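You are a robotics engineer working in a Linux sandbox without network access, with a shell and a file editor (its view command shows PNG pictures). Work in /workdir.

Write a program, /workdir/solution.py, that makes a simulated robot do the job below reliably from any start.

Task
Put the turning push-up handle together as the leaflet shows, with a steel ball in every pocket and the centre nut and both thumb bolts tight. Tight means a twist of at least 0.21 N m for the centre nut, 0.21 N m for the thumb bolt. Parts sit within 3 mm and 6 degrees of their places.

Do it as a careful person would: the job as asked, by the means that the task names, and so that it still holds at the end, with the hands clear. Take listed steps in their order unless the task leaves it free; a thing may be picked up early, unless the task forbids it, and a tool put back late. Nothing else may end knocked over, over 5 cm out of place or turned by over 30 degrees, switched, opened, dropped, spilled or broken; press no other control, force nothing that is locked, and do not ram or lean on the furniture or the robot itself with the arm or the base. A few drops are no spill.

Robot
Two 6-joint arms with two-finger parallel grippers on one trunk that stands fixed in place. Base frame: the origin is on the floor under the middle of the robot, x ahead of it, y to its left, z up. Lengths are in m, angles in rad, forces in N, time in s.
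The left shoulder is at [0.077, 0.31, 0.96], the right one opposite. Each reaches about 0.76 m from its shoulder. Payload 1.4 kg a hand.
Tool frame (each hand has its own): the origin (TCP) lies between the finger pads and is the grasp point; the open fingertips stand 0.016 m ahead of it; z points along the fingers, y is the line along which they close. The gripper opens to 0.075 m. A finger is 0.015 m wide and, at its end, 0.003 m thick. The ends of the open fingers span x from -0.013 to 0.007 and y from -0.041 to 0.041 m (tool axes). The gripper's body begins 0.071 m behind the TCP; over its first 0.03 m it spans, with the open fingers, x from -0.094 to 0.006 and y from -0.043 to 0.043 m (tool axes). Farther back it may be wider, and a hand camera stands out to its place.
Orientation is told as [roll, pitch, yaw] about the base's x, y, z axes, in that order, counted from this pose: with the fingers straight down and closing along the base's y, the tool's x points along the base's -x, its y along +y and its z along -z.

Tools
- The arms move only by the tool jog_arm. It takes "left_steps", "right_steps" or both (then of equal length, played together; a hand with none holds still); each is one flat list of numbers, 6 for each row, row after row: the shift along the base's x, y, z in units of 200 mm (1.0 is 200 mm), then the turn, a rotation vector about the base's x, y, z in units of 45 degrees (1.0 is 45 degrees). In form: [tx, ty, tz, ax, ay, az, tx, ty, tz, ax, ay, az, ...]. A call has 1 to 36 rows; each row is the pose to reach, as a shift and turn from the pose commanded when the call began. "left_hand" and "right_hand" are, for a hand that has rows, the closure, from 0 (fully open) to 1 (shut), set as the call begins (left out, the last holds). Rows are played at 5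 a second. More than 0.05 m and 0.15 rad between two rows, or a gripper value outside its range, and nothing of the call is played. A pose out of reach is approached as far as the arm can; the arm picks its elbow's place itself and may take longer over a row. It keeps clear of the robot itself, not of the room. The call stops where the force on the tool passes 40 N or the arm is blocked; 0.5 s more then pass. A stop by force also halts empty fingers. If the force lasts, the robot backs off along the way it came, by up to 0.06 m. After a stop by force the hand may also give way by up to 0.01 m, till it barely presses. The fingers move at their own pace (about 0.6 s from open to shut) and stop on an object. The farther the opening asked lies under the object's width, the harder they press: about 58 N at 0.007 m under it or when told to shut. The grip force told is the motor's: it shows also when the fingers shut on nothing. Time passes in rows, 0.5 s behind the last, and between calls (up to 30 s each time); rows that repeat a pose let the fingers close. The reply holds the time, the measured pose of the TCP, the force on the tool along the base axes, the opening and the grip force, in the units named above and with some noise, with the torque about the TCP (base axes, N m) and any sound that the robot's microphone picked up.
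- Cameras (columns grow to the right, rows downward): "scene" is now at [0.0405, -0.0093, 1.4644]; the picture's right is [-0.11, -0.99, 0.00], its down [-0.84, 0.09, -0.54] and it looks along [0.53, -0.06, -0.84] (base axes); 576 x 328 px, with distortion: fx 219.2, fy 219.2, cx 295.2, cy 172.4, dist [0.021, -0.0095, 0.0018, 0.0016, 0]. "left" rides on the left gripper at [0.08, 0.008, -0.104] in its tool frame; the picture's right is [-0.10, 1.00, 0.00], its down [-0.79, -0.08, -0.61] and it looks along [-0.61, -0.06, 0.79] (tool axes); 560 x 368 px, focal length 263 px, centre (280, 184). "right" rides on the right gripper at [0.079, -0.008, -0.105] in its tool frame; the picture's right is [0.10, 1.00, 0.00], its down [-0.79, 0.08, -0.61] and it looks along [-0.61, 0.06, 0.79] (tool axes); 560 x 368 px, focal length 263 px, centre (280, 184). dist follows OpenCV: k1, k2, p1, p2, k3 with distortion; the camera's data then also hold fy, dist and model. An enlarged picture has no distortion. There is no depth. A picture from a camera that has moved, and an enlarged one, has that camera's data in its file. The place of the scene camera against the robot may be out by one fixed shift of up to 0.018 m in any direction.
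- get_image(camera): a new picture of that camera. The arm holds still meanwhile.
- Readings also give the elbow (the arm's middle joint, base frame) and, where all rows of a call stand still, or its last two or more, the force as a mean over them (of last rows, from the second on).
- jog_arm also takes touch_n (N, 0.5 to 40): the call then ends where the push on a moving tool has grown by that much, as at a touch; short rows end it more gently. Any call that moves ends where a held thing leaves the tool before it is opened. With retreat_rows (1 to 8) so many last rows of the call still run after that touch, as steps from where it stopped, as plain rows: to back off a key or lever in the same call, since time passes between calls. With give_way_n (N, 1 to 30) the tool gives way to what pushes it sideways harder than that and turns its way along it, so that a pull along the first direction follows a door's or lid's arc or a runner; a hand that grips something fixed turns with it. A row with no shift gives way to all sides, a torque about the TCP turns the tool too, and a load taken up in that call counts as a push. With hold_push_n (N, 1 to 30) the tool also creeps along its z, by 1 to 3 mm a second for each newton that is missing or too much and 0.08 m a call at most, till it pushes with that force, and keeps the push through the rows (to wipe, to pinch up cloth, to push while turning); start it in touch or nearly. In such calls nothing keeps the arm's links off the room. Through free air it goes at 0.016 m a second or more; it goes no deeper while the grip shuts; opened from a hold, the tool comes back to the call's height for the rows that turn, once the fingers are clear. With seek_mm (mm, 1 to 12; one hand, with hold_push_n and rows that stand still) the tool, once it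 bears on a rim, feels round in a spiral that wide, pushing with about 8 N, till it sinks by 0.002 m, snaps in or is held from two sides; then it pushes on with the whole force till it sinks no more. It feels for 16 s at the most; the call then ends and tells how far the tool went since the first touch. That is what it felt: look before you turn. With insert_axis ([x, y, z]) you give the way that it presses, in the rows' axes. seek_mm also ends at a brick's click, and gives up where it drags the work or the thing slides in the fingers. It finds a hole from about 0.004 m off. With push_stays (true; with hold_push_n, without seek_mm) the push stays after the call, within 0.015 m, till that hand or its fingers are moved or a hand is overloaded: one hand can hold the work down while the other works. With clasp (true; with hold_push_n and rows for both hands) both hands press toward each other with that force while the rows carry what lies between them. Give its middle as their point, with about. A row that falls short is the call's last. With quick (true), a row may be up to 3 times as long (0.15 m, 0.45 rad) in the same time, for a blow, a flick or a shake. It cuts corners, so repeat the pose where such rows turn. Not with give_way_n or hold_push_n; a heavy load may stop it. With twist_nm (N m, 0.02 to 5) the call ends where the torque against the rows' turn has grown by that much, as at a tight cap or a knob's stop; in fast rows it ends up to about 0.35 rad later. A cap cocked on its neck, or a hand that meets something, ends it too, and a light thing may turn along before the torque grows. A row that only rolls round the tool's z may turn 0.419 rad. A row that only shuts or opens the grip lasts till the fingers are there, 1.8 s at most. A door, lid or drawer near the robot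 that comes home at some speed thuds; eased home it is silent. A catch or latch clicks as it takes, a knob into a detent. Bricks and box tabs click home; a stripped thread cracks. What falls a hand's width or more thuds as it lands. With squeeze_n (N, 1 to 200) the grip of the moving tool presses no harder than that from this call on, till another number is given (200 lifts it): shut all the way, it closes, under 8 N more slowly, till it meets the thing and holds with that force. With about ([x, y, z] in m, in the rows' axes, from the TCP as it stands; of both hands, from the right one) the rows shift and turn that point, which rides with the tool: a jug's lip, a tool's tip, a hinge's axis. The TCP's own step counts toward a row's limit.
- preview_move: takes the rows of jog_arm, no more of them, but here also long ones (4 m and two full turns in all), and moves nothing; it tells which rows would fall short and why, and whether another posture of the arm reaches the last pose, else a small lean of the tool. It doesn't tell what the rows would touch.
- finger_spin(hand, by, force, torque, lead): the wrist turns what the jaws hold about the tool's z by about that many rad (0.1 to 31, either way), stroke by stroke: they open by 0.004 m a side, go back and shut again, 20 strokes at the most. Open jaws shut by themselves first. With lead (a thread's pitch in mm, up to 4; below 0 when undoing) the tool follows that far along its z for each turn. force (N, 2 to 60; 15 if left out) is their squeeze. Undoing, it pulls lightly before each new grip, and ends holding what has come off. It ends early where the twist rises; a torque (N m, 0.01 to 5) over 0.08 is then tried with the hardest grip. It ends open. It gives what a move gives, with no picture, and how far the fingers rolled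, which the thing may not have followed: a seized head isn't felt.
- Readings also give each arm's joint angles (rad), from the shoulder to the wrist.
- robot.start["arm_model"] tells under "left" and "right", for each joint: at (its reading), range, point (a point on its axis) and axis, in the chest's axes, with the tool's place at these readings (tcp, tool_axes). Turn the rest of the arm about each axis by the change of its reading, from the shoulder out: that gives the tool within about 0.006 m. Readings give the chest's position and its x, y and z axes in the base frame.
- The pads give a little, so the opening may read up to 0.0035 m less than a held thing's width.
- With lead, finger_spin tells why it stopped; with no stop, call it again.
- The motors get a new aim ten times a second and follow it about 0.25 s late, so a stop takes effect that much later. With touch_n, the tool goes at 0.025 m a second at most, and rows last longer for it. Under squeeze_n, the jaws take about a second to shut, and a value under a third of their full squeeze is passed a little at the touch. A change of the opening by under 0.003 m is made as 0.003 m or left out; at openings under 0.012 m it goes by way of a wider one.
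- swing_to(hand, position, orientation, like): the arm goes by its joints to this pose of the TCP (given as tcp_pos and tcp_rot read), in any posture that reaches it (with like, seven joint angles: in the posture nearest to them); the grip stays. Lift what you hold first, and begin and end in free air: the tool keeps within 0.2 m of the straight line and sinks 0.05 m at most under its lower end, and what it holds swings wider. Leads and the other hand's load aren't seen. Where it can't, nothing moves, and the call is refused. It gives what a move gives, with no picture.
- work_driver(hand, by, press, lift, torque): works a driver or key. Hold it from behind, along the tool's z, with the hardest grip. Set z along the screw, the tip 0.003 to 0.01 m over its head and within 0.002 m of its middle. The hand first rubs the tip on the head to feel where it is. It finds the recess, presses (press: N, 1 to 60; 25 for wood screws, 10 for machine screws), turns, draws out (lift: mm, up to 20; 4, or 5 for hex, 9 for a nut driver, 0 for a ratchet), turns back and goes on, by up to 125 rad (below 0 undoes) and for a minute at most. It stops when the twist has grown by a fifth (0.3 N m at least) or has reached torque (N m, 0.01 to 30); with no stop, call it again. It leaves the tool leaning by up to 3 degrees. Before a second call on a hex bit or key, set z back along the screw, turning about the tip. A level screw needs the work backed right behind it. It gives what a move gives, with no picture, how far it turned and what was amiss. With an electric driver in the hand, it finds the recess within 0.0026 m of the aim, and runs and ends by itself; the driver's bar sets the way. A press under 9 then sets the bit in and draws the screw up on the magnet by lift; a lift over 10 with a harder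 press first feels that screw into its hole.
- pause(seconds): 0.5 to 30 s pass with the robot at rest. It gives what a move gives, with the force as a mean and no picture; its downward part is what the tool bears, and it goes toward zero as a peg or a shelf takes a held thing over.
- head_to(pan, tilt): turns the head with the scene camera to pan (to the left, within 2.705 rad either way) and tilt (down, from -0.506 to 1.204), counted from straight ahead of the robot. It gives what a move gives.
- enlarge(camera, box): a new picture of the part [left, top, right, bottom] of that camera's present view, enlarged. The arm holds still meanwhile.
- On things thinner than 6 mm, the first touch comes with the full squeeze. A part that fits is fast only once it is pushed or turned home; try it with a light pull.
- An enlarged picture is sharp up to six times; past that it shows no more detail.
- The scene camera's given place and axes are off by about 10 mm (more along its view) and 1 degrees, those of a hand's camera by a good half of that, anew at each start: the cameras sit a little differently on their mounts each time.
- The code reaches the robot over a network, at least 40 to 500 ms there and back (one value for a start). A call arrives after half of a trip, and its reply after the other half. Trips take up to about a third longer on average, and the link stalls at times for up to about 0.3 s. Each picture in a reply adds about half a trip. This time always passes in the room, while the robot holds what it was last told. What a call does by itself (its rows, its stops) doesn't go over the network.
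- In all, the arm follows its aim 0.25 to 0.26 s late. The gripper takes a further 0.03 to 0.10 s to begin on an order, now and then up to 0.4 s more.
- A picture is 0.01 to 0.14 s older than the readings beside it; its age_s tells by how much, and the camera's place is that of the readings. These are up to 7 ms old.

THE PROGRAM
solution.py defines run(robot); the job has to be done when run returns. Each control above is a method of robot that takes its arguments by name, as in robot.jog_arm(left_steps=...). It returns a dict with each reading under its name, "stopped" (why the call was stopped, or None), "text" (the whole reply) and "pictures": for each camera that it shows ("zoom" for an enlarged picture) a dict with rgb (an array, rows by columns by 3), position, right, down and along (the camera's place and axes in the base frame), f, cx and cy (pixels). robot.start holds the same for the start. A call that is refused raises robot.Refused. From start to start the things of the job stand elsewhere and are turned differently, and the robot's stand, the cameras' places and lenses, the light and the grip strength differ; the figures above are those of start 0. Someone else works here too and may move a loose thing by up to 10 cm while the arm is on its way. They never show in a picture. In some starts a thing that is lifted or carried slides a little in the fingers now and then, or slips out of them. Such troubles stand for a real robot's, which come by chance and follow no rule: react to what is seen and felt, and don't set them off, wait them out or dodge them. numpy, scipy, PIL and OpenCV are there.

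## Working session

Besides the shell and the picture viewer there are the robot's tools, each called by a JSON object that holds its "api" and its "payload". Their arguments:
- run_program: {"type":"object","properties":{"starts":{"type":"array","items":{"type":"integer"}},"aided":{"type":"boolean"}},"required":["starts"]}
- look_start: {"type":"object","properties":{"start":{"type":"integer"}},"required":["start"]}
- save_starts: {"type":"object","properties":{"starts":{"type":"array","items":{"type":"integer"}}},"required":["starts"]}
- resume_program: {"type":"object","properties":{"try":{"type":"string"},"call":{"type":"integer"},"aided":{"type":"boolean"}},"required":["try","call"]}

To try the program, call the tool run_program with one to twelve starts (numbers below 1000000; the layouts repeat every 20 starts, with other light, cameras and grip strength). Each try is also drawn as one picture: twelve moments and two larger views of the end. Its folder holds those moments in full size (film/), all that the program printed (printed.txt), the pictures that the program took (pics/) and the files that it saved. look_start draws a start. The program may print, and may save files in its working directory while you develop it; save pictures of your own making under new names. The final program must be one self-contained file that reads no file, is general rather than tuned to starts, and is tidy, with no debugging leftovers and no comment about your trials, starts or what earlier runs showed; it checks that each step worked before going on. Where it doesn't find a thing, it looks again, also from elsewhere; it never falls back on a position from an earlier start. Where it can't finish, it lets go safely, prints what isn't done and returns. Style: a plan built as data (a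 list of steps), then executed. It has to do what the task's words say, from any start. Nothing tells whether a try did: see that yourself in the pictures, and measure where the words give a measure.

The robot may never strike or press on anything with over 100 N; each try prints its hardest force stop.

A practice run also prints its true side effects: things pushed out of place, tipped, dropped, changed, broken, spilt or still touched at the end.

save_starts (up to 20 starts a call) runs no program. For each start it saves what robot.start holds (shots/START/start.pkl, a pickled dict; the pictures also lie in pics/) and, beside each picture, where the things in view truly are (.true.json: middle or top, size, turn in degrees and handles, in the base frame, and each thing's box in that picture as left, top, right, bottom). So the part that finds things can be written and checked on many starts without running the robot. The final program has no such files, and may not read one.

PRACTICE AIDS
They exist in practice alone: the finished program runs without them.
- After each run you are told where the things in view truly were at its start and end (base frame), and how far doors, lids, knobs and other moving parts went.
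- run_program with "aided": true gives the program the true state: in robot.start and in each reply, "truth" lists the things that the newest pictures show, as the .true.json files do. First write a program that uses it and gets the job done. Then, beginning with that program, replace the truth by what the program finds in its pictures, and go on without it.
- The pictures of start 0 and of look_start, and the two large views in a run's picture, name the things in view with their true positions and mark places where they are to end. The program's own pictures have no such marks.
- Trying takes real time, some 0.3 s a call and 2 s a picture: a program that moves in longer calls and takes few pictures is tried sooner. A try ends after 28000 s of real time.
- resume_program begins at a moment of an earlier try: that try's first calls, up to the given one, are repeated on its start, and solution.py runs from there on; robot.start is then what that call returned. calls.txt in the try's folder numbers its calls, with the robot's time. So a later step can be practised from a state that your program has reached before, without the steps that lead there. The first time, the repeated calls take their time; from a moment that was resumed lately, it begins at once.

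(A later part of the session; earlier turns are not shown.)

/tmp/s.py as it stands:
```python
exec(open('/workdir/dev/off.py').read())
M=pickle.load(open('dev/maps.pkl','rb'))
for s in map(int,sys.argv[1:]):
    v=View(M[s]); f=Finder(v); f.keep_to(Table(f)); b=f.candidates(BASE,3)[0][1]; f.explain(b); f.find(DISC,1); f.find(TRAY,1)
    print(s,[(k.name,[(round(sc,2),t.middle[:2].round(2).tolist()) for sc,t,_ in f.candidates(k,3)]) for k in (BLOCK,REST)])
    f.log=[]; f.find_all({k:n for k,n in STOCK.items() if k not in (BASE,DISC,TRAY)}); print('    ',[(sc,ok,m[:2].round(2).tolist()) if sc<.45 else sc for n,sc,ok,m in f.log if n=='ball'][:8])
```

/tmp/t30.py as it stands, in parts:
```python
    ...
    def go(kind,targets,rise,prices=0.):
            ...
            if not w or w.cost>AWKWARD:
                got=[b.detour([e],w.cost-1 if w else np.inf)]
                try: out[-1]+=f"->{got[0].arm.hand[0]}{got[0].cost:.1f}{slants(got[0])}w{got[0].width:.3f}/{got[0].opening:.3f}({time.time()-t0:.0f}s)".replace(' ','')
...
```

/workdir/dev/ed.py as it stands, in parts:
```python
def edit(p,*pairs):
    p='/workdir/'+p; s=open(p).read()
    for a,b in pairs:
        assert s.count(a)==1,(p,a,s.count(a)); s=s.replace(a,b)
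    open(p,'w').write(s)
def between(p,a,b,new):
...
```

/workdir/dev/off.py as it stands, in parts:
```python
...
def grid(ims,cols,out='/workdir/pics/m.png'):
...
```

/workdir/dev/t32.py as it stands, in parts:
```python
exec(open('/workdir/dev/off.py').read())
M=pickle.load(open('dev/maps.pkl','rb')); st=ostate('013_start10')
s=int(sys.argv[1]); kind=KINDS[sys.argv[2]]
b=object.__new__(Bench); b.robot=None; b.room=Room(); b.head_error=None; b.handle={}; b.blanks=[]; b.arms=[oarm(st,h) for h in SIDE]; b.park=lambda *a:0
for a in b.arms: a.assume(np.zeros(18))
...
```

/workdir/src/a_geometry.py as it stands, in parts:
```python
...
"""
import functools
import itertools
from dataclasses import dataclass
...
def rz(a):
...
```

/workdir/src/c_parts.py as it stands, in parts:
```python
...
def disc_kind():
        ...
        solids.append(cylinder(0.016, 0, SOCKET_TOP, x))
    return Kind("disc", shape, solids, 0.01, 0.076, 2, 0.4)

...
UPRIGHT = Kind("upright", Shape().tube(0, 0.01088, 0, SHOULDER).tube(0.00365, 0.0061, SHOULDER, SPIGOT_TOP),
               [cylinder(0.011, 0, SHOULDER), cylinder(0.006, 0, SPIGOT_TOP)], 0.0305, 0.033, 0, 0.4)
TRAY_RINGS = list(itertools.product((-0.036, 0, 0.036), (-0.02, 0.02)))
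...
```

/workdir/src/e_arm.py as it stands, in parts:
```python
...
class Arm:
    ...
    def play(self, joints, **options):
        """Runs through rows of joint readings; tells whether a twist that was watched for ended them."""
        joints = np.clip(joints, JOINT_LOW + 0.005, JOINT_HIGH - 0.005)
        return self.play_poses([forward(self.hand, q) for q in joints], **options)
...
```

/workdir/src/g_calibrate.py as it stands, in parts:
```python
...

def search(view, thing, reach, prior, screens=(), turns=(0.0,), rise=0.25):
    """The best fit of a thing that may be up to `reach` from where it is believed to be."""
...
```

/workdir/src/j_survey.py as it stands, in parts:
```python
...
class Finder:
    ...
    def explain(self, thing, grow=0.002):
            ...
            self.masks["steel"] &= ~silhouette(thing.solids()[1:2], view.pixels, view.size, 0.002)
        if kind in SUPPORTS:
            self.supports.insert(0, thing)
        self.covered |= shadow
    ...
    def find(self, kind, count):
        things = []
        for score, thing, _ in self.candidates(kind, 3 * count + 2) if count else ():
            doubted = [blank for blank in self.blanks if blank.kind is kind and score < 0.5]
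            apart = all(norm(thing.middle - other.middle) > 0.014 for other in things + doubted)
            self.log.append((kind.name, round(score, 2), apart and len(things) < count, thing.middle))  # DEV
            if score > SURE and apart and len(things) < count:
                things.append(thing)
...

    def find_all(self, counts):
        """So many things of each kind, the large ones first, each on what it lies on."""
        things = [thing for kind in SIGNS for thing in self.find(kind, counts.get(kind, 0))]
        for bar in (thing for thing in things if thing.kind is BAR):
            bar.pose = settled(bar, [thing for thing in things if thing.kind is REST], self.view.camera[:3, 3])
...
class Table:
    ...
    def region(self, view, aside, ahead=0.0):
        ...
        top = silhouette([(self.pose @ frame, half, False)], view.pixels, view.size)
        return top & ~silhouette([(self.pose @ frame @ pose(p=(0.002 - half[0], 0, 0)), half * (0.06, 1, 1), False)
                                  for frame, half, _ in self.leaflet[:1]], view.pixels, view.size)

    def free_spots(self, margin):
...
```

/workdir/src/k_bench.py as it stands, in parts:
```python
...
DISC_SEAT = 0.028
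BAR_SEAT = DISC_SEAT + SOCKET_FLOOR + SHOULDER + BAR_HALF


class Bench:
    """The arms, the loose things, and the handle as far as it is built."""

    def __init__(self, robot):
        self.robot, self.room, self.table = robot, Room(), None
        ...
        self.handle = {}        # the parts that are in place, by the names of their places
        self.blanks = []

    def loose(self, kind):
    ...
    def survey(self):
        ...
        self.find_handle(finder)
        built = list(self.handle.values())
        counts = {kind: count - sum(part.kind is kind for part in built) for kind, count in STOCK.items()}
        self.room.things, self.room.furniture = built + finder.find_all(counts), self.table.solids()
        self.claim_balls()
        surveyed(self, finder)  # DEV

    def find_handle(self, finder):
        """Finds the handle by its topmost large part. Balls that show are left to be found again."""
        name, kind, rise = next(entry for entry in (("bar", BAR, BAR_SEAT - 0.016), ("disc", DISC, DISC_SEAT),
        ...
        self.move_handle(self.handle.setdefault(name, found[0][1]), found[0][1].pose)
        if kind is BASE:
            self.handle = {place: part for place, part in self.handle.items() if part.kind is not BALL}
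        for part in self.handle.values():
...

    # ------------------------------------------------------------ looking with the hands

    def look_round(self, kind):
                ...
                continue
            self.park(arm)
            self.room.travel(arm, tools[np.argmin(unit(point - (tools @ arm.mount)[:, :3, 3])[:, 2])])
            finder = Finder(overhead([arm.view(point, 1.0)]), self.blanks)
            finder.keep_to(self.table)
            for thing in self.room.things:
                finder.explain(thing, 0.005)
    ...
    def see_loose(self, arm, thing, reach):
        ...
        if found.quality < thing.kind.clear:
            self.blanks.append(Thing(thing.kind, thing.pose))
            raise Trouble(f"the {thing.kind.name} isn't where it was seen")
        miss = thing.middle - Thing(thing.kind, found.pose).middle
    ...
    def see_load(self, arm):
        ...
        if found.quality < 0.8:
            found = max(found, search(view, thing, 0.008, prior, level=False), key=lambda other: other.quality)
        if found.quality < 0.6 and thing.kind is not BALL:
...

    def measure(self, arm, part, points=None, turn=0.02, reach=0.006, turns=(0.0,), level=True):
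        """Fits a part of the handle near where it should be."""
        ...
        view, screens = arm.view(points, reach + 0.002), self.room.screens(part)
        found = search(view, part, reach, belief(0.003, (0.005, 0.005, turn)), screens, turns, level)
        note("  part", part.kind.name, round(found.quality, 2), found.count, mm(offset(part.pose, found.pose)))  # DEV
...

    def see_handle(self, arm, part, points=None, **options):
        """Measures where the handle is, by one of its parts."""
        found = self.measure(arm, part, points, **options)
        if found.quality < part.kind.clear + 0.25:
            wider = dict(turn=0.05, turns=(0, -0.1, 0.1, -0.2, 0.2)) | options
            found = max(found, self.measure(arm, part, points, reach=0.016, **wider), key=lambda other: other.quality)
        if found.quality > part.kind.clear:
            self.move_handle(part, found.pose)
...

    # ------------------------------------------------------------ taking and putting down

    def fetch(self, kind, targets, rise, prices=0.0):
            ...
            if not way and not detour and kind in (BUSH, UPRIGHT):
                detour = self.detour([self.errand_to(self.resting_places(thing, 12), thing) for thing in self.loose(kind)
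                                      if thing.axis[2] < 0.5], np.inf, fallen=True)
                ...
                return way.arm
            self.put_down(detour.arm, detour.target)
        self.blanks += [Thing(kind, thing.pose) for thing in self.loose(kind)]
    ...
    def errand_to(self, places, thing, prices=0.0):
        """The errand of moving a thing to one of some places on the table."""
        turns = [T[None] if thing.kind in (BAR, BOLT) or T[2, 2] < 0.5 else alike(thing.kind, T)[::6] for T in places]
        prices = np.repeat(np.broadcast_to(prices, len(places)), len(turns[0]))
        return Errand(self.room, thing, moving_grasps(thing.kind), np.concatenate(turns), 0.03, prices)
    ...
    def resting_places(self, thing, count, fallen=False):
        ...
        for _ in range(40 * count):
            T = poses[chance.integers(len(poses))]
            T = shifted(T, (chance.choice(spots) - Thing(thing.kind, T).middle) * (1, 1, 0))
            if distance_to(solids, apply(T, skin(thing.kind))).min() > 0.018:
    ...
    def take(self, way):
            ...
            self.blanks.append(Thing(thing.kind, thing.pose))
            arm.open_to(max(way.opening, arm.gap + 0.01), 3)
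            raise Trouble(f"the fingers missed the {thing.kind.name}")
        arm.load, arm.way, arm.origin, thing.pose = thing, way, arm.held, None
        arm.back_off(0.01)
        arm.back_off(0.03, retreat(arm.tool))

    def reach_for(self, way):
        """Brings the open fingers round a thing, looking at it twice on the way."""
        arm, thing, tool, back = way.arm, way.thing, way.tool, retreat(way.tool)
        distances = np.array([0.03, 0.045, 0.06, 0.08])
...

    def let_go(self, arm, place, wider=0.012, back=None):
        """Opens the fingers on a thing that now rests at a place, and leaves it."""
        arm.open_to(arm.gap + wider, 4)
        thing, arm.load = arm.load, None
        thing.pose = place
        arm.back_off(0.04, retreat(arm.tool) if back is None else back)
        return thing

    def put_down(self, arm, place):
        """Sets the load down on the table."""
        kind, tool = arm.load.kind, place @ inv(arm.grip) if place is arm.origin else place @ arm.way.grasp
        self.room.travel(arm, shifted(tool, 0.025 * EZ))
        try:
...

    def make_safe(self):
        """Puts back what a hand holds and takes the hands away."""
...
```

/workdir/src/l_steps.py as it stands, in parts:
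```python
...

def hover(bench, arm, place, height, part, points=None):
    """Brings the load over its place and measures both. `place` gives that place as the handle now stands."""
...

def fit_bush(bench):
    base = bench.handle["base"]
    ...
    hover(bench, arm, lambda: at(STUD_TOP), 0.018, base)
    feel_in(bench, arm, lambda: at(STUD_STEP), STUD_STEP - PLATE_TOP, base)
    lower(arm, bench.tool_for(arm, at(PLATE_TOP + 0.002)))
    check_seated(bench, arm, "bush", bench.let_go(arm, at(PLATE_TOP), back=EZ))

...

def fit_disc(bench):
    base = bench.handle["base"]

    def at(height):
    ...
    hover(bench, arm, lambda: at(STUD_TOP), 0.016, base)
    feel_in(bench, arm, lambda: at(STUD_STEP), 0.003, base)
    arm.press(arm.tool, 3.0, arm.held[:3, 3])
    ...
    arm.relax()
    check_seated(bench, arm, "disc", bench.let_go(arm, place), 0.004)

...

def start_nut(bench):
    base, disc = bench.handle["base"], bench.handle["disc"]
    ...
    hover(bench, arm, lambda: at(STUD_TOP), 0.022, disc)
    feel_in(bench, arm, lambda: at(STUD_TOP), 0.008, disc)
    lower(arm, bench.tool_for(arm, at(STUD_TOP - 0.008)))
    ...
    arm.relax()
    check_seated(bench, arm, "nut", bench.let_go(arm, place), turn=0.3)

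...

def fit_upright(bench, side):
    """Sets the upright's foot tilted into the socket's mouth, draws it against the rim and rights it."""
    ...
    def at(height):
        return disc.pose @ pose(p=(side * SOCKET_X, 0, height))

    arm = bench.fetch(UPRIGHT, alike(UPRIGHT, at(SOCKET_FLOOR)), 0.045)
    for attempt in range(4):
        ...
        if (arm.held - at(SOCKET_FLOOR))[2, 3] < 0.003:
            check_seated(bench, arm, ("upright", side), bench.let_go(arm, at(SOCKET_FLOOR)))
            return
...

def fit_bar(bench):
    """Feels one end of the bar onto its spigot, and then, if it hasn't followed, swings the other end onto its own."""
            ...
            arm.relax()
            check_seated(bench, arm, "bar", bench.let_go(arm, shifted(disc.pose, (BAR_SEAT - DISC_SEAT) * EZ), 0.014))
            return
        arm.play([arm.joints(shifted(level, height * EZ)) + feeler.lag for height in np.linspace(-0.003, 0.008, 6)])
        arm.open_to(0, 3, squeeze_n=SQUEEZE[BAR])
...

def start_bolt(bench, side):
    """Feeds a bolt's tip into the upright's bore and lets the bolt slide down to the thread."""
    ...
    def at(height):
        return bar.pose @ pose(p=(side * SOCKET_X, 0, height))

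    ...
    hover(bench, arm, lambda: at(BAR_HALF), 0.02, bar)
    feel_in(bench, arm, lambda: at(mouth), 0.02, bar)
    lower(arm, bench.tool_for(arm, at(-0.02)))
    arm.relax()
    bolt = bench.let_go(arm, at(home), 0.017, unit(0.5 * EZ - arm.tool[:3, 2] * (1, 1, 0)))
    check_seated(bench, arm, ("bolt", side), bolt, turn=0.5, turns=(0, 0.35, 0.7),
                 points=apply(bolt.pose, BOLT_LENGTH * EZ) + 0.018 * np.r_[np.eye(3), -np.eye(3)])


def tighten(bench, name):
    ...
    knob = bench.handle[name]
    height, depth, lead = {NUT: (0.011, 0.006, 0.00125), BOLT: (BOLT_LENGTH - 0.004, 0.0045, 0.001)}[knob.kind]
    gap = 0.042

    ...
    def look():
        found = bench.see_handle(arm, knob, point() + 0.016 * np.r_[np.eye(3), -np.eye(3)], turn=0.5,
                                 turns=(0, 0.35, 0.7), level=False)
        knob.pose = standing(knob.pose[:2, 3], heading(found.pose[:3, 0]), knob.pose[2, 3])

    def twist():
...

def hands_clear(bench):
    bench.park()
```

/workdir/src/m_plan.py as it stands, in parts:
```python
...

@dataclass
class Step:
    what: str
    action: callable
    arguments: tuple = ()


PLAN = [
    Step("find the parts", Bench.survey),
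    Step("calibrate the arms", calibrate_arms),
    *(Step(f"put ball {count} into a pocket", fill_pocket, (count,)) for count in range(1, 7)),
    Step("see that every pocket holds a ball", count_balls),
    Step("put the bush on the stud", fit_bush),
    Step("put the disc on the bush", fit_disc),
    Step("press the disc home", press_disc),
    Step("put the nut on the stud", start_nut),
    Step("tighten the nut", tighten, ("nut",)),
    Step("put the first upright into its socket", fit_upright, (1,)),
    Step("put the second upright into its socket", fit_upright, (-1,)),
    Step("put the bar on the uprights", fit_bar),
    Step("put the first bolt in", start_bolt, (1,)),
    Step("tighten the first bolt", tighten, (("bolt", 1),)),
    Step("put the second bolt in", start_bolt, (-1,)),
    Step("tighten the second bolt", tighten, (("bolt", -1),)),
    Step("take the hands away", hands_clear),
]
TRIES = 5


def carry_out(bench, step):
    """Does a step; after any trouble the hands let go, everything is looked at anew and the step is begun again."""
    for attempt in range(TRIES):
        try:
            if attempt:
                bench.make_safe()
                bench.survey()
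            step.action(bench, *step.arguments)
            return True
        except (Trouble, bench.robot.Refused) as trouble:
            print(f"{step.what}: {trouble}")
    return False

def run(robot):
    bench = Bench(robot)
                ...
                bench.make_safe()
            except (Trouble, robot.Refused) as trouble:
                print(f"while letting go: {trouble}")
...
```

```bash
cd /workdir; cat > /tmp/s2.py <<'EOF'
exec(open('/workdir/dev/off.py').read())
M=pickle.load(open('dev/maps.pkl','rb')); ims=[]
for s in (4,6,13,18):
    v=View(M[s]); f=Finder(v); f.keep_to(Table(f)); b=f.candidates(BASE,3)[0][1]; f.explain(b); f.find(DISC,1); f.find(TRAY,1); r=f.find(REST,1)[0]; f.find(BAR,1)
    c=f.candidates(BLOCK,5); print(s,[(round(sc,2),t.middle[:2].round(2).tolist()) for sc,t,_ in c])
    p=r.middle+(-.06,-.16,0); cr=v.crop(p,.12); ims.append(draw(cr,[(BLOCK.shape,c[0][1].pose)]))
    m=View(M[s]); m.rgb=np.repeat(f.masks['wood'][...,None]*np.uint8(255),3,2); ims.append(m.crop(p,.12).rgb)
grid(ims,4)
EOF
python /tmp/s2.py
```

```text
4 [(0.53, [0.52, -0.3]), (0.36, [0.55, -0.3]), (0.23, [0.33, -0.41]), (0.22, [0.7, -0.44]), (0.17, [0.51, -0.43])]
6 [(0.5, [0.54, -0.42]), (0.24, [0.4, -0.55]), (0.23, [0.35, -0.54]), (0.19, [0.69, -0.55]), (0.18, [0.58, -0.43])]
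13 [(0.41, [0.57, -0.34]), (0.33, [0.59, -0.34]), (0.24, [0.37, -0.45]), (0.2, [0.73, -0.47]), (0.15, [0.47, -0.45])]
18 [(0.58, [0.55, -0.31]), (0.25, [0.35, -0.42]), (0.2, [0.7, -0.43]), (0.15, [0.45, -0.42]), (0.15, [0.64, -0.43])]
```

View /workdir/pics/m.png

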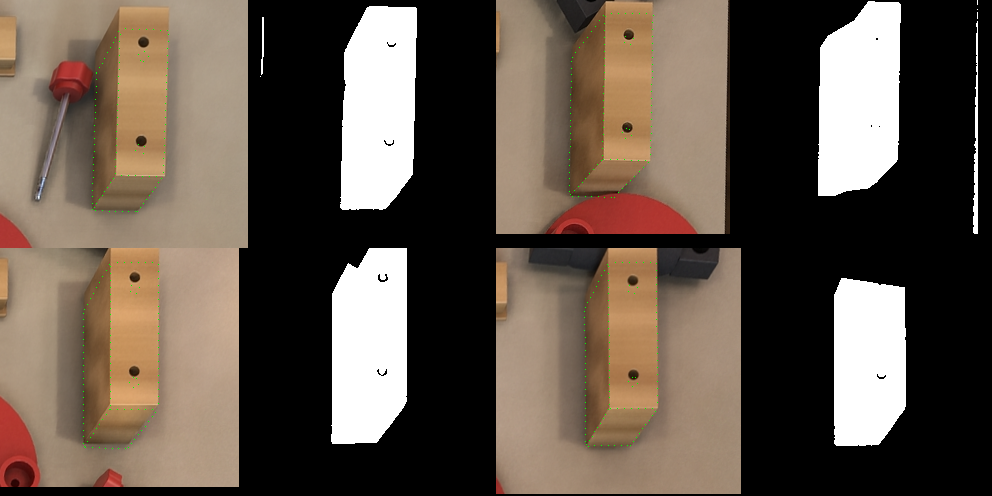

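```bash
cd /workdir; cat > /tmp/e4.py <<'EOF'
exec(open('/workdir/dev/ed.py').read())
edit('src/j_survey.py',
 ('''        if kind in SUPPORTS:
            self.supports.insert''','''        if kind in SUPPORTS and kind is not REST:
            self.supports.insert'''),
 ('''        things = [thing for kind in SIGNS for thing in self.find(kind, counts.get(kind, 0))]
''','''        things = []
        for kind in SIGNS:
            if kind is BLOCK and self.best_score(REST) > self.best_score(BLOCK):
                things += self.find(REST, 1)
            things += self.find(kind, counts[kind] - sum(thing.kind is kind for thing in things))
'''),
 ('''    def find_all(self''','''    def best_score(self, kind):
        return max((entry[0] for entry in self.candidates(kind, 3)), default=0.0)

    def shows_ball(self, base, pocket):
        """Whether a pocket of the base gleams as a ball does against the dark plate."""
        spots = np.array([r * rz(r + k * np.pi / 6)[:2, 0] for r in (0.25, 0.5, 0.75) for k in range(12)])

        def tones(place):
            point = apply(base.pose, place)
            return self.view.colours(self.view.pixels(point) + BALL_RADIUS * self.view.scale(point) * spots[None]).mean(2)

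        plate = np.median([tones(rz(np.pi / 6) @ other + PLATE_TOP * EZ) for other in POCKETS])
        return np.percentile(tones(pocket + (PLATE_TOP + BALL_RADIUS) * EZ), 85) > plate + 0.2

    def find_all(self'''),
 ('''        return top & ~silhouette([(self.pose @ frame @ pose(p=(0.002 - half[0], 0, 0)), half * (0.06, 1, 1), False)
                                  for frame, half, _ in self.leaflet[:1]], view.pixels, view.size)
''','''        face = [(self.pose @ frame @ pose(p=(0.002 - half[0], 0, 0)), half * (0.06, 1, 1), False)
                for frame, half, _ in self.leaflet[:1]]
        foot = [(self.pose @ frame, half + (0, 0.004, 0), False) for frame, half, _ in self.leaflet[1:]]
        return top & ~silhouette(face + foot, view.pixels, view.size)
'''))
edit('src/k_bench.py',
 ('''        self.blanks = []
''','''        self.askew = []         # parts that were seen to sit on the handle, but not in their places
        self.blanks = []        # things that were looked for or reached for in vain
'''),
 ('''        built = list(self.handle.values())
        counts''','''        built = list(self.handle.values()) + self.askew
        for part in built:
            finder.explain(part)
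        counts'''),
 ('''        self.claim_balls()
        surveyed''','''        surveyed'''),
 ('''            self.claim_balls()
''',''),
 ('"""Finds the handle by its topmost large part. Balls that show are left to be found again."""','"""Finds the handle by its topmost large part, and, while they show, which pockets hold a ball."""'))
between('src/k_bench.py','''        if kind is BASE:
            self.handle = {place''','    # ------------------------------------------------------------ looking with the hands','''        if kind is BASE and not self.askew:
            for k, pocket in enumerate(POCKETS):
                self.handle.pop(("ball", k), None)
                if finder.shows_ball(self.handle["base"], pocket):
                    self.handle["ball", k] = Thing(BALL, self.pocket(k))

    def move_handle(self, part, seen):
        """Moves the whole handle so that one of its parts is where it was seen, but keeps it on the table."""
        turn = heading(seen[:3, 0]) - heading(part.pose[:3, 0])
        R = rz(wrap(turn, 2 * np.pi / part.kind.fold) if part.kind in (BASE, DISC, BAR) else 0.0)
        change = pose(R, seen[:3, 3] - R @ part.pose[:3, 3])
        afloat = self.handle["base"].pose[2, 3] - TABLE_Z
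        change[2, 3] = np.clip(change[2, 3], -0.005 - afloat, 0.005 - afloat)
        for other in list(self.handle.values()) + self.askew:
            other.pose = change @ other.pose

''')
edit('src/k_bench.py',
 ("search(view, thing, 0.008, prior, level=False)","search(view, thing, 0.008, prior, rise=1.0)"),
 ("turns=(0.0,), level=True):","turns=(0.0,), rise=0.25):"),
 ("screens, turns, level)","screens, turns, rise)"),
 ('''        self.park(arm)
        try:
            self.reach_for(way)''','''        self.park(arm)
        self.room.mishaps.append(way.tool)
        self.askew = [part for part in self.askew if part is not thing]
        try:
            self.reach_for(way)'''),
 ('''            self.blanks.append(Thing(thing.kind, thing.pose))
            arm.open_to(max(way''','''            arm.open_to(max(way'''),
 ('''        arm.back_off(0.03, retreat(arm.tool))

    def reach_for''','''        arm.back_off(0.03, retreat(arm.tool))
        self.see_load(arm)
        self.room.mishaps.pop()

    def reach_for'''))
between('src/k_bench.py','    def make_safe(',None,'''    def put_back(self, arm):
        """Sets the load down where it came from, or else wherever there is room."""
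        arm.back_off(0.035)
        places = self.resting_places(arm.load, 30) + self.resting_places(arm.load, 30, arm.load.kind in (BUSH, UPRIGHT))
        if Thing(arm.load.kind, arm.origin).middle[2] < TABLE_Z + 0.045:
            places.insert(0, arm.origin)
        tools = np.array(places) @ inv(arm.grip)
        costs = strain(arm, tools) + crowding(self.room.clearance(arm, tools, arm.gap + 0.012, floor=TABLE_Z - 0.003), -0.002)
        self.put_down(arm, places[0 if np.isfinite(costs[0]) else costs.argmin()], arm.grip)

    def make_safe(self):
        """Puts back what a hand holds and takes the hands away."""
        for arm in self.arms:
            if self.is_parked(arm) and not arm.load:
                continue
            arm.relax()
            if arm.load and arm.way.fits(arm.gap):
                self.put_back(arm)
                continue
            if arm.load:
                self.room.things.remove(arm.load)
                arm.load = None
            arm.open_to(arm.gap + 0.01, 3)
            arm.back_off(0.03, retreat(arm.tool))
        self.park()
''')
edit('src/k_bench.py',
 ('''    def put_down(self, arm, place):
        """Sets the load down on the table."""
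        kind, tool = arm.load.kind, place @ inv(arm.grip) if place is arm.origin else place @ arm.way.grasp
''','''    def put_down(self, arm, place, grip):
        """Sets the load down on the table; it sits in the fingers about as `grip` has it."""
        kind, tool = arm.load.kind, place @ inv(grip)
'''),
 ("self.put_down(detour.arm, detour.target)","self.put_down(detour.arm, detour.target, inv(detour.grasp))"))
edit('src/c_parts.py',("solids, 0.01, 0.076, 2, 0.4)","solids, 0.01, 0.076, 2, 0.5)"),("0.0305, 0.033, 0, 0.4)","0.0305, 0.033, 0, 0.45)"))
EOF
python /tmp/e4.py; cat dev/st.sh; dev/st.sh 048_start16 15 | head -30; grep -h "  load" runs/048_start*/log.txt | awk '{q=int($2*10)/10; c[q]++} END{for(k in c) print k,c[k]}' | sort
```

```text
#!/bin/bash
# st.sh RUN_startS step [pattern to drop]
awk -v s="$2" '/^STEP/{on=($2==s)} on' /workdir/runs/$1/log.txt | grep -Ev "${3:-^  (peck|load|part|loose)}" | cut -c1-170
STEP 15 put the second upright into its socket @call 577 t=1028
 take upright [0.582 0.131 0.77 ] left cost 0.82 [30, 30] [22. 36.] 0
  LOOK upright at [ 0.6  5.4 24.5] err fwd/side/up [-0.9 -0.4  0.5] sight 46 tilt 0.0
  foot [-3.9  1.5  1.8] 0.5
  TRUTH base[0,0,27] bush[1,0,25] disc[0,0,41] upright[3,-55,75] upright[-3,55,75] nut[0,0,46]
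0.3 2
0.4 2
0.5 2
0.6 11
0.7 34
0.8 265
0.9 186
```

```bash
cd /workdir; cat > /tmp/e5.py <<'EOF'
exec(open('/workdir/dev/ed.py').read())
edit('src/e_arm.py',('''        joints = np.clip(joints''','''        if not np.isfinite(joints).all():
            raise Trouble(f"a move is out of the {self.hand} arm's reach")
        joints = np.clip(joints'''))
edit('src/k_bench.py',
 ('''        self.askew = [part for part in self.askew if part is not thing]
''','''        on_handle = thing in self.askew
        self.askew = [part for part in self.askew if part is not thing]
'''),
 ('''        arm.load, arm.way, arm.origin, thing.pose = thing, way, arm.held, None
        arm.back_off(0.01)
        arm.back_off(0.03, retreat(arm.tool))
        self.see_load(arm)
''','''        arm.load, arm.way, arm.origin, thing.pose = thing, way, None if on_handle else arm.held, None
        arm.back_off(0.05 if on_handle else 0.01)
        arm.back_off(0.03, retreat(arm.tool))
        if not way.fits(arm.gap):
            raise Trouble(f"the {thing.kind.name} didn't come with the fingers")
'''),
 ('''        turns = [T[None] if thing.kind in (BAR, BOLT) or T[2, 2] < 0.5 else alike(thing.kind, T)[::6] for T in places]
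''','''        turns = [alike(BAR, T) if thing.kind is BAR else T[None] for T in places]
'''),
 ("self.resting_places(thing, 12), thing)","self.resting_places(thing, 60), thing)"),
 ("            T = poses[chance.integers(len(poses))]\n","            T = pose(rz(chance.uniform(0, 2 * np.pi))) @ poses[chance.integers(len(poses))]\n"),
 ('''        places = self.resting_places(arm.load, 30) + self.resting_places(arm.load, 30, arm.load.kind in (BUSH, UPRIGHT))
        if Thing(arm.load.kind, arm.origin).middle[2] < TABLE_Z + 0.045:
            places.insert(0, arm.origin)
        tools = np.array(places) @ inv(arm.grip)
        costs = strain(arm, tools) + crowding(self.room.clearance(arm, tools, arm.gap + 0.012, floor=TABLE_Z - 0.003), -0.002)
        self.put_down(arm, places[0 if np.isfinite(costs[0]) else costs.argmin()], arm.grip)
''','''        places = [T for _ in range(2) for T in self.resting_places(arm.load, 100)]
        if arm.load.kind is BOLT:
            places = [T @ pose(rz(k * np.pi / 3)) for T in places for k in range(6)]
        elif arm.load.kind is BAR:
            places = [T for place in places for T in alike(BAR, place)]
        places = np.array([T for T in [arm.origin] if T is not None] + places)
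        tools = places @ inv(arm.grip)
        costs = strain(arm, tools) + crowding(self.room.clearance(arm, tools, arm.gap + 0.012, floor=TABLE_Z - 0.003), -0.002)
        costs[0] -= 3.0 * (arm.origin is not None)
        self.put_down(arm, places[costs.argmin()], arm.grip)
'''.replace("[T for _ in range(2) for T in self.resting_places(arm.load, 100)]","self.resting_places(arm.load, 150)")),
 ('''    def let_go(self, arm, place, wider=0.012, back=None):
        """Opens the fingers on a thing that now rests at a place, and leaves it."""
        arm.open_to(arm.gap + wider, 4)
        thing, arm.load = arm.load, None
        thing.pose = place
        arm.back_off(0.04, retreat(arm.tool) if back is None else back)
        return thing
''','''    def let_go(self, arm, place, name=None, wider=0.012, back=None):
        """Opens the fingers on a thing that now rests at a place, which has a name if it is one in the handle."""
        arm.open_to(arm.gap + wider, 4)
        thing, arm.load = arm.load, None
        thing.pose = place
        if name:
            self.handle[name], self.unchecked = thing, (arm, name, thing)
        arm.back_off(0.04, retreat(arm.tool) if back is None else back)
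'''),
 ('''        self.askew = []  ''','''        self.unchecked = None   # the part that was last let go there, with its arm and place, till it is seen to sit
        self.askew = []  '''),
 ('''    # ------------------------------------------------------------ taking and putting down
''','''    def confirm(self):
        """Looks whether the part that was last let go sits in its place, from elsewhere too if it doesn't seem to."""
        arm, name, part = self.unchecked
        support, tolerance = SEATS[part.kind]
        for attempt in range(3):
            if attempt or self.is_parked(arm):
                self.look_aslant(arm, part.middle)
            self.see_handle(arm, self.handle[support])
            found = self.measure_knob(arm, part) if part.kind in (NUT, BOLT) else self.measure(arm, part)
            miss = norm((found.pose - part.pose)[:3, 3])
            note("  CHECK", name, round(found.quality, 2), mm(miss))  # DEV
            if found.quality > part.kind.clear and miss < tolerance:
                self.unchecked = None
                return
        self.unchecked = None
        del self.handle[name]
        if found.quality > part.kind.clear + 0.15 and part.kind is not BALL:
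            part.pose = found.pose
            self.askew.append(part)
        raise Trouble(f"the {part.kind.name} doesn't sit in its place")

    def look_aslant(self, arm, point):
        """Goes to where the hand's camera sees a point from some side."""
        tools = self.room.vantages(arm, point, 0.07)
        if len(tools):
            steep = -unit(point - (tools @ arm.mount)[:, :3, 3])[:, 2]
            self.park(arm)
            self.room.travel(arm, tools[np.argmin(abs(steep - 0.7) + self.room.chance.uniform(0, 0.2, len(tools)))])

    # ------------------------------------------------------------ taking and putting down
'''),
 ('''    def see_handle(self, arm, part, points=None, **options):
        """Measures where the handle is, by one of its parts."""
        found = self.measure(arm, part, points, **options)
        if found.quality < part.kind.clear + 0.25:
            wider = dict(turn=0.05, turns=(0, -0.1, 0.1, -0.2, 0.2)) | options
            found = max(found, self.measure(arm, part, points, reach=0.016, **wider), key=lambda other: other.quality)
''','''    def measure_knob(self, arm, knob, reach=0.006):
        """Fits the nut or a bolt's head, whose turn and height aren't well known."""
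        points = apply(knob.pose, KNOBS[knob.kind].height * EZ) + 0.016 * np.r_[np.eye(3), -np.eye(3)]
        return self.measure(arm, knob, points, 0.5, reach, (0, 0.35, 0.7), 1.0)

    def see_handle(self, arm, part):
        """Measures where the handle is, by one of its parts."""
        found = self.measure_knob(arm, part) if part.kind in KNOBS else self.measure(arm, part)
        if found.quality < part.kind.clear + 0.25:
            wider = (self.measure_knob(arm, part, 0.016) if part.kind in KNOBS
                     else self.measure(arm, part, None, 0.05, 0.016, (0, -0.1, 0.1, -0.2, 0.2)))
            found = max(found, wider, key=lambda other: other.quality)
'''),
 ("if part.kind in (NUT, BOLT) else self.measure(arm, part)\n            miss","if part.kind in KNOBS else self.measure(arm, part)\n            miss"),
 ('''BAR_SEAT = DISC_SEAT + SOCKET_FLOOR + SHOULDER + BAR_HALF
''','''BAR_SEAT = DISC_SEAT + SOCKET_FLOOR + SHOULDER + BAR_HALF
SEATS = {  # the part against which a fitted part is measured, and how far off its place it may seem
    BALL: ("base", 0.005), BUSH: ("base", 0.005), DISC: ("base", 0.007), NUT: ("disc", 0.005),
    UPRIGHT: ("disc", 0.005), BAR: ("disc", 0.004), BOLT: ("bar", 0.008)}
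Knob = collections.namedtuple("Knob", "height depth lead")  # where and how deep it is gripped, and its thread's lead
KNOBS = {NUT: Knob(0.011, 0.006, 0.00125), BOLT: Knob(BOLT_LENGTH - 0.004, 0.0045, 0.001)}
'''))
edit('src/a_geometry.py',("import functools\n","import collections\nimport functools\n"))
between('src/l_steps.py','def hover(','def fit_bush(','''def hover(bench, arm, place, height, part):
    """Brings the load over its place and measures both. `place` gives that place as the handle now stands."""
    bench.see_load(arm)
    bench.room.travel(arm, shifted(bench.tool_for(arm, place()), height * EZ))
    bench.see_load(arm)
    bench.see_handle(arm, part)
    look_dev(bench, arm, part, place())  # DEV


def feel_in(bench, arm, place, depth, part):
    """Sets the load into a close fit, whose mouth it touches at `place`; it is in once it is seen `depth` below that.
    A picture leaves the distance along its line of sight in doubt; one taken in touch with the mouth settles that."""
    feeler = Feeler(arm, bench.tool_for(arm, place()), place()[:3, 3])
    for count, sunk in enumerate(feeler.pecks(70)):
        note("  peck", count, mm(feeler.landing()))  # DEV
        if count % 7 and abs(sunk) < 0.0014:
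            continue
        if sunk > 0.002 and depth > 0.003:
            feeler.push_on(0.006)
        bench.see_load(arm)
        bench.see_handle(arm, part)
        look_dev(bench, arm, part, place())  # DEV
        height = (arm.held - place())[2, 3]
        if height < -depth:
            return
        if height > 0.006:
            break
        sight = unit(place()[:3, 3] - (arm.tool @ arm.mount)[:3, 3])
        mouth = shifted(place(), sight * height * sight[2] / (sight[2] ** 2 + 0.05))
        mouth[2, 3] = arm.held[2, 3]
        feeler.expect(bench.tool_for(arm, mouth), mouth[:3, 3])
    raise Trouble(f"the {arm.load.kind.name} doesn't go in")


def fit_ball(bench, name):
    def pocket():
        return bench.pocket(name[1])

    arm = bench.fetch(BALL, alike(BALL, pocket()), 0.03)
    hover(bench, arm, pocket, 0.025, bench.handle["base"])
    tool = arm.way.target @ arm.way.grasp
    arm.come_to(shifted(tool, 0.002 * EZ + (pocket() - tool @ arm.grip)[:3, 3]))
    bench.let_go(arm, pocket(), name, 0.009)


def count_balls(bench):
    """Looks into all pockets at once, and fills any that is empty."""
    for _ in POCKETS:
        bench.survey()
        if not bench.empty_pockets():
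            return
        fit_ball(bench, ("ball", bench.empty_pockets()[0]))
    raise Trouble("a pocket stays empty")


''')
edit('src/l_steps.py',
 ("def fit_bush(bench):","def fit_bush(bench, name):"),
 ("at(STUD_STEP), STUD_STEP - PLATE_TOP, base)","at(STUD_STEP), 0.005, base)"),
 ('check_seated(bench, arm, "bush", bench.let_go(arm, at(PLATE_TOP), back=EZ))','bench.let_go(arm, at(PLATE_TOP), name, back=EZ)'),
 ('''def fit_disc(bench):
    base = bench.handle["base"]
''','''def fit_disc(bench, name):
    if bench.empty_pockets():
        count_balls(bench)
    base = bench.handle["base"]
'''),
 ("at(STUD_STEP), 0.003, base)","at(STUD_STEP), 0.0019, base)"),
 ('check_seated(bench, arm, "disc", bench.let_go(arm, place), 0.004)','bench.let_go(arm, place, name)'),
 ("def start_nut(bench):","def start_nut(bench, name):"),
 ("at(STUD_TOP), 0.008, disc)","at(STUD_TOP), 0.0045, disc)"),
 ('check_seated(bench, arm, "nut", bench.let_go(arm, place), turn=0.3)','bench.let_go(arm, place, name)'),
 ("def fit_upright(bench, side):","def fit_upright(bench, name):"),
 ("pose(p=(side * SOCKET_X, 0, height))\n\n    arm = bench.fetch(UPRIGHT","pose(p=(name[1] * SOCKET_X, 0, height))\n\n    arm = bench.fetch(UPRIGHT"),
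 ('check_seated(bench, arm, ("upright", side), bench.let_go(arm, at(SOCKET_FLOOR)))','bench.let_go(arm, at(SOCKET_FLOOR), name)'),
 ("def fit_bar(bench):","def fit_bar(bench, name):"),
 ('check_seated(bench, arm, "bar", bench.let_go(arm, shifted(disc.pose, (BAR_SEAT - DISC_SEAT) * EZ), 0.014))','bench.let_go(arm, shifted(disc.pose, (BAR_SEAT - DISC_SEAT) * EZ), name, 0.014)'),
 ("arm.joints(shifted(level, height * EZ)) + feeler.lag","arm.joints(shifted(level, height * EZ), True) + feeler.lag"),
 ("def start_bolt(bench, side):","def start_bolt(bench, name):"),
 ("bar.pose @ pose(p=(side * SOCKET_X, 0, height))","bar.pose @ pose(p=(name[1] * SOCKET_X, 0, height))"),
 ("at(mouth), 0.02, bar)","at(mouth), 0.0045, bar)"),
 ('''    bolt = bench.let_go(arm, at(home), 0.017, unit(0.5 * EZ - arm.tool[:3, 2] * (1, 1, 0)))
    check_seated(bench, arm, ("bolt", side), bolt, turn=0.5, turns=(0, 0.35, 0.7),
                 points=apply(bolt.pose, BOLT_LENGTH * EZ) + 0.018 * np.r_[np.eye(3), -np.eye(3)])
''','''    bench.let_go(arm, at(home), name, 0.017, unit(0.5 * EZ - arm.tool[:3, 2] * (1, 1, 0)))
'''),
 ('''    height, depth, lead = {NUT: (0.011, 0.006, 0.00125), BOLT: (BOLT_LENGTH - 0.004, 0.0045, 0.001)}[knob.kind]
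''','''    height, depth, lead = KNOBS[knob.kind]
'''),
 ('''        found = bench.see_handle(arm, knob, point() + 0.016 * np.r_[np.eye(3), -np.eye(3)], turn=0.5,
                                 turns=(0, 0.35, 0.7), level=False)
        knob.pose = standing(knob.pose[:2, 3], heading(found.pose[:3, 0]), knob.pose[2, 3])
''','''        seen = bench.see_handle(arm, knob).pose
        knob.pose = standing(seen[:2, 3], heading(seen[:3, 0]), seen[2, 3])
'''))
between('src/m_plan.py','@dataclass','def run(','''@dataclass
class Step:
    what: str
    action: callable
    fills: object = None    # the place in the handle that the step fills


PLAN = [
    Step("find the parts", Bench.survey),
    Step("calibrate the arms", calibrate_arms),
    *(Step(f"put a ball into pocket {k + 1}", fit_ball, ("ball", k)) for k in range(len(POCKETS))),
    Step("see that every pocket holds a ball", count_balls),
    Step("put the bush on the stud", fit_bush, "bush"),
    Step("put the disc on the bush", fit_disc, "disc"),
    Step("press the disc home", press_disc),
    Step("put the nut on the stud", start_nut, "nut"),
    Step("tighten the nut", functools.partial(tighten, name="nut")),
    Step("put the first upright into its socket", fit_upright, ("upright", 1)),
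    Step("put the second upright into its socket", fit_upright, ("upright", -1)),
    Step("put the bar on the uprights", fit_bar, "bar"),
    Step("put the first bolt in", start_bolt, ("bolt", 1)),
    Step("tighten the first bolt", functools.partial(tighten, name=("bolt", 1))),
    Step("put the second bolt in", start_bolt, ("bolt", -1)),
    Step("tighten the second bolt", functools.partial(tighten, name=("bolt", -1))),
    Step("take the hands away", Bench.park),
]
TRIES = 7


def carry_out(bench, step):
    """Does a step and checks it. After any trouble the hands let go, everything is looked at anew, and it begins again."""
    for attempt in range(TRIES):
        try:
            if attempt:
                bench.make_safe()
                bench.survey()
            if step.fills is None:
                step.action(bench)
            elif step.fills not in bench.handle:
                step.action(bench, step.fills)
            if bench.unchecked:
                bench.confirm()
            return True
        except Exception as trouble:
            print(f"{step.what}: {trouble}")
            if not isinstance(trouble, Trouble): print("CRASH", traceback.format_exc()[-700:])  # DEV
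    return False


''')
edit('src/m_plan.py',("except (Trouble, robot.Refused) as trouble:","except Exception as trouble:"))
between('src/l_steps.py','\n\ndef hands_clear',None,'')
edit('src/k_bench.py',('''        if kind is BASE and not self.askew:
''','''        if kind is BASE and not self.askew:
            if self.unchecked and self.unchecked[2].kind is BALL:
                self.unchecked = None
'''))
edit('src/k_bench.py',("(arm, name, thing)","(arm, name)"),("self.unchecked[2].kind is BALL","self.handle[self.unchecked[1]].kind is BALL"),("        arm, name, part = self.unchecked\n","        arm, name = self.unchecked\n        part = self.handle[name]\n"),
("# the part that was last let go there, with its arm and place, till it is seen to sit","# the arm and place of the part that was last let go there, till it is seen to sit"))
EOF
python /tmp/e5.py; sed -i 's/b.blanks=\[\];/b.blanks=[]; b.askew=[]; b.unchecked=None;/' dev/t30.py dev/t32.py; sed -i 's/w.cost-1 if w else np.inf/w.cost if w else np.inf/' dev/t30.py;  (timeout 560 python dev/t30.py 0 1 2 3 4 5 6 7 8 9 > /tmp/o1.txt 2>&1 &  timeout 560 python dev/t30.py 10 11 12 13 14 15 16 17 18 19 > /tmp/o2.txt 2>&1; wait); grep -hv survey /tmp/o1.txt /tmp/o2.txt | sed -E 's/(bush|disc|nut|upright|press) [lr][01]\.[0-9][^ ]*,//g; s/prices [^ ]*//; s/  +/ /g'; grep -h survey /tmp/o1.txt /tmp/o2.txt | grep -v "missing \[\]"
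```

```text
0 16s screw r0.3p12s120, bar r2.1[40,40], bolt NONE->r5.2[49,48]w0.006/0.020(6s), bolt NONE->r2.4[8,8]w0.016/0.030(4s), screw l1.1p25s60, screw r1.5p20s60
1 10s screw r0.3p12s120, bar r2.7[32,31], bolt r2.0[28,55], bolt r2.1[28,55], screw l0.9p20s60, screw r1.0p20s60
2 11s screw l0.2p12s120, bar r2.6[31,30], bolt NONE->r8.2[55,55]w0.029/0.043(1s), bolt NONE->r2.3[8,8]w0.016/0.030(2s), screw r1.9p40s60, screw r0.9p20s60
3 10s screw l0.1p0s120, bar r0.5[20,20], bolt r2.5[28,55], bolt r2.5[28,55], screw l0.9p0s60, screw r0.7p12s60
4 26s screw l0.2p12s120, bar r6.1[41,67]->l3.7[44,43]w0.030/0.041(9s), bolt NONE->r2.6[8,12]w0.016/0.030(3s), bolt NONE->r2.4[8,8]w0.016/0.030(4s), screw l1.5p12s60, screw r0.9p20s60
5 11s screw l0.2p0s120, bar r3.1[41,41], bolt NONE->r3.7[41,41]w0.016/0.030(1s), bolt NONE->r10.2[51,51]w0.006/0.032(1s), screw l1.3p12s60, screw l1.2p12s60
6 14s screw r0.3p12s120, bar r3.7[31,32]->r2.1[29,29]w0.030/0.041(5s), bolt r2.0[28,55], bolt NONE->r4.9[45,46]w0.029/0.043(2s), screw l0.9p25s60, screw r2.1p20s60
7 11s screw l0.2p0s120, bar r1.6[40,40], bolt l2.9[29,55], bolt NONE->r2.5[10,10]w0.029/0.043(3s), screw l0.8p0s60, screw l0.8p0s60
8 19s screw l0.2p12s120, bar r4.1[41,54]->r2.9[31,31]w0.030/0.041(5s), bolt NONE->r2.7[16,15]w0.006/0.020(5s), bolt NONE->r5.7[50,50]w0.016/0.030(1s), screw l1.1p20s60, screw l1.7p20s60
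9 55s screw r0.3p12s120, bar r0.6[10,10], bolt NONE->r4.9[39,39]w0.006/0.020(2s), bolt r3.9[29,55]->r3.8[34,34]w0.029/0.043(2s), screw l1.1p30s60, screw r2.0p25s60
10 20s screw r0.3p12s120, bar r2.5[20,20], bolt NONE!!!, bolt NONE->r2.9[31,21]w0.016/0.030(3s), screw r1.6p20s60, screw l0.9p20s60
11 16s screw l0.8p30s120, bar NONE->r5.9[51,51]w0.030/0.041(8s), bolt NONE->r3.7[26,25]w0.006/0.020(2s), bolt NONE->r2.8[7,8]w0.016/0.030(2s), screw l3.1p35s60, screw r1.2p35s60
12 12s screw r0.2p0s120, bar r0.5[10,10], bolt r2.0[28,55], bolt NONE->r3.0[31,31]w0.016/0.030(3s), screw l0.9p12s60, screw r0.8p0s60
13 15s screw l0.4p12s120, bar NONE->r3.7[32,27]w0.030/0.041(4s), bolt r5.8[19,65]->r2.3[13,12]w0.016/0.030(3s), bolt NONE->r4.6[41,41]w0.016/0.030(2s), screw r1.0p25s60, screw l1.5p20s60
14 18s screw l0.2p0s120, bar r2.4[41,41], bolt NONE->r2.4[6,5]w0.029/0.043(5s), bolt NONE->r3.0[11,11]w0.006/0.020(3s), screw l0.9p12s60, screw l0.8p0s60
15 19s screw l0.3p12s120, bar NONE->r3.8[46,46]w0.030/0.041(4s), bolt NONE->r2.7[16,15]w0.006/0.020(6s), bolt NONE->r4.0[38,38]w0.029/0.043(2s), screw r0.8p20s60, screw r2.4p40s60
16 15s screw r0.3p12s120, bar NONE->r3.5[34,29]w0.030/0.041(4s), bolt NONE->r2.3[7,8]w0.016/0.030(3s), bolt r2.8[13,70], screw l0.9p20s60, screw r1.2p20s60
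17 10s screw r0.2p12s120, bar r0.3[0,0], bolt r2.1[28,55], bolt r4.0[16,70]->r3.1[25,24]w0.006/0.020(2s), screw r1.3p12s60, screw l0.9p20s60
18 16s screw l0.4p20s120, bar NONE->r2.3[10,10]w0.030/0.041(5s), bolt NONE->r4.5[21,21]w0.006/0.020(2s), bolt NONE->r4.8[46,45]w0.006/0.020(2s), screw l2.6p30s60, screw r0.9p20s60
19 25s ball NONE->l6.4[52,52]w0.016/0.026(13s), screw l0.3p12s120, bar r2.9[41,41], bolt NONE->r2.6[16,15]w0.029/0.043(3s), bolt NONE->r5.0[34,37]w0.029/0.043(2s), screw r0.9p20s60, screw l2.4p20s60
```

```bash
cd /workdir; python dev/t32.py 10 bolt | cut -c1-200; sed -i 's/^    print(s,\[(k.name.*$/    pass/; s/if n==.ball.\]\[:8\]/if n in ("bolt","bar")][:18]/' /tmp/s.py; python /tmp/s.py 10
```

```text
  survey base [ 0.479 -0.04   0.752] weak {'block': 0.29} missing [] built 1
[('tray', array([0.383, 0.149])), ('rest', array([ 0.571, -0.239])), ('block', array([ 0.493, -0.372]))]
leaflet [(array([0.662, 0.102, 0.879]), array([0.017, 0.213, 0.16 ])), (array([0.657, 0.102, 0.741]), array([0.075, 0.213, 0.002]))]
[ 0.552 -0.359  0.749] [-0.853  0.506  0.128]
   right -0.0 0.22 open 0.032 skew 55 z [ 0.075 -0.155 -0.985] [('block3', -0.0, [0.007, -0.016, -0.021])]
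   right -0.4 0.21 open 0.032 skew 55 z [ 0.081  0.037 -0.996] [('block3', -0.4, [0.007, -0.016, -0.021])]
   right -2.8 0.57 open 0.043 skew -15 z [ 0.285 -0.727 -0.625] [('block3', -2.8, [-0.005, -0.024, 0.016]), ('floor', -2.7, [0.007, 0.024, 0.016])]
   right -2.8 0.6 open 0.043 skew -15 z [ 0.318 -0.736 -0.598] [('block3', -2.6, [-0.005, -0.024, 0.016]), ('floor', -2.8, [0.007, 0.024, 0.016])]
   right -3.3 0.18 open 0.03 skew 0 z [-0.11   0.065 -0.992] [('block3', -3.3, [0.007, -0.022, -0.01])]
[ 0.609 -0.17   0.749] [ 0.394 -0.909  0.14 ]
   right 13.8 0.41 open 0.03 skew 0 z [ 0.507  0.088 -0.858] []
   right 12.4 0.56 open 0.03 skew 0 z [ 0.632  0.157 -0.759] []
   right 5.5 0.49 open 0.032 skew 55 z [ 0.604 -0.123 -0.788] []
   right 5.4 0.52 open 0.032 skew 55 z [ 0.637 -0.13  -0.76 ] []
   right 5.2 0.4 open 0.043 skew 15 z [ 0.5   -0.388 -0.775] []Traceback (most recent call last):
  File "/tmp/s.py", line 6, in <module>
    f.log=[]; f.find_all({k:n for k,n in STOCK.items() if k not in (BASE,DISC,TRAY)}); print('    ',[(sc,ok,m[:2].round(2).tolist()) if sc<.45 else sc for n,sc,ok,m in f.log if n in ("bolt","bar")][:18])
              ~~~~~~~~~~^^^^^^^^^^^^^^^^^^^^^^^^^^^^^^^^^^^^^^^^^^^^^^^^^^^^^^^^^^^^^
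  File "/workdir/src/j_survey.py", line 226, in find_all
    things += self.find(kind, counts[kind] - sum(thing.kind is kind for thing in things))
                              ~~~~~~^^^^^^
KeyError: Kind(name='base', shape=<__main__.Shape object at 0x7f316ed16a50>, solids=[(array([[1.   , 0.   , 0.   , 0.   ],
       [0.   , 1.   , 0.   , 0.   ],
       [0.   , 0.   , 1.   , 0.006],
       [0.   , 0.   , 0.   , 1.   ]]), array([0.08 , 0.08 , 0.006]), True), (array([[1.   , 0.   , 0.   , 0.   ],
       [0.   , 1.   , 0.   , 0.   ],
       [0.   , 0.   , 1.   , 0.027],
       [0.   , 0.   , 0.   , 1.   ]]), array([0.006, 0.006, 0.027]), True), (array([[1.   , 0.   , 0.   , 0.052],
       [0.   , 1.   , 0.   , 0.   ],
       [0.   , 0.   , 1.   , 0.008],
       [0.   , 0.   , 0.   , 1.   ]]), array([0.012, 0.012, 0.008]), True), (array([[1.   , 0.   , 0.   , 0.026],
       [0.   , 1.   , 0.   , 0.045],
       [0.   , 0.   , 1.   , 0.008],
       [0.   , 0.   , 0.   , 1.   ]]), array([0.012, 0.012, 0.008]), True), (array([[ 1.   ,  0.   ,  0.   , -0.026],
       [ 0.   ,  1.   ,  0.   ,  0.045],
       [ 0.   ,  0.   ,  1.   ,  0.008],
       [ 0.   ,  0.   ,  0.   ,  1.   ]]), array([0.012, 0.012, 0.008]), True), (array([[ 1.   ,  0.   ,  0.   , -0.052],
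       [ 0.   ,  1.   ,  0.   ,  0.   ],
       [ 0.   ,  0.   ,  1.   ,  0.008],
       [ 0.   ,  0.   ,  0.   ,  1.   ]]), array([0.012, 0.012, 0.008]), True), (array([[ 1.   ,  0.   ,  0.   , -0.026],
       [ 0.   ,  1.   ,  0.   , -0.045],
       [ 0.   ,  0.   ,  1.   ,  0.008],
       [ 0.   ,  0.   ,  0.   ,  1.   ]]), array([0.012, 0.012, 0.008]), True), (array([[ 1.   ,  0.   ,  0.   ,  0.026],
       [ 0.   ,  1.   ,  0.   , -0.045],
       [ 0.   ,  0.   ,  1.   ,  0.008],
       [ 0.   ,  0.   ,  0.   ,  1.   ]]), array([0.012, 0.012, 0.008]), True)], height=0.012, radius=0.082, fold=6, clear=0.5)
```

```bash
cd /workdir; cat > /tmp/s3.py <<'EOF'
exec(open('/workdir/dev/off.py').read())
M=pickle.load(open('dev/maps.pkl','rb')); ims=[]; os.chdir('/tmp')
def surveyed(b,f):
    blk=[t for t in b.room.things if t.kind is BLOCK][0]; print(s,[x[1:] for x in f.log if x[0]=='block'][:3],b.head_error[2,3].round(4))
    cr=f.view.crop(blk.middle+(.02,.03,0),.13); ims.append(draw(cr,[(t.kind.shape,t.pose) for t in b.room.things if t.kind in (BLOCK,BOLT,BAR,REST) and norm(t.middle-blk.middle)<.2]))
for s in map(int,sys.argv[1:]):
    b=object.__new__(Bench); b.robot=None; b.room=Room(); b.head_error=None; b.handle={}; b.blanks=[]; b.askew=[]; b.unchecked=None; b.park=lambda *a:0
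    head_picture=lambda r: View(M[s]); b.survey()
grid(ims,3)
EOF
python /tmp/s3.py 10 13 19
```

```text
10 [(0.29, True, array([ 0.493, -0.372,  0.763])), (0.25, False, array([ 0.312, -0.49 ,  0.762])), (0.19, False, array([ 0.525, -0.397,  0.762]))] -0.0312
13 [(0.41, True, array([ 0.556, -0.343,  0.763])), (0.26, False, array([ 0.591, -0.345,  0.762])), (0.25, False, array([ 0.368, -0.447,  0.762]))] -0.0012
19 [(0.39, True, array([ 0.542, -0.285,  0.762])), (0.37, False, array([ 0.503, -0.285,  0.763])), (0.21, False, array([ 0.33 , -0.391,  0.762]))] -0.0066
```

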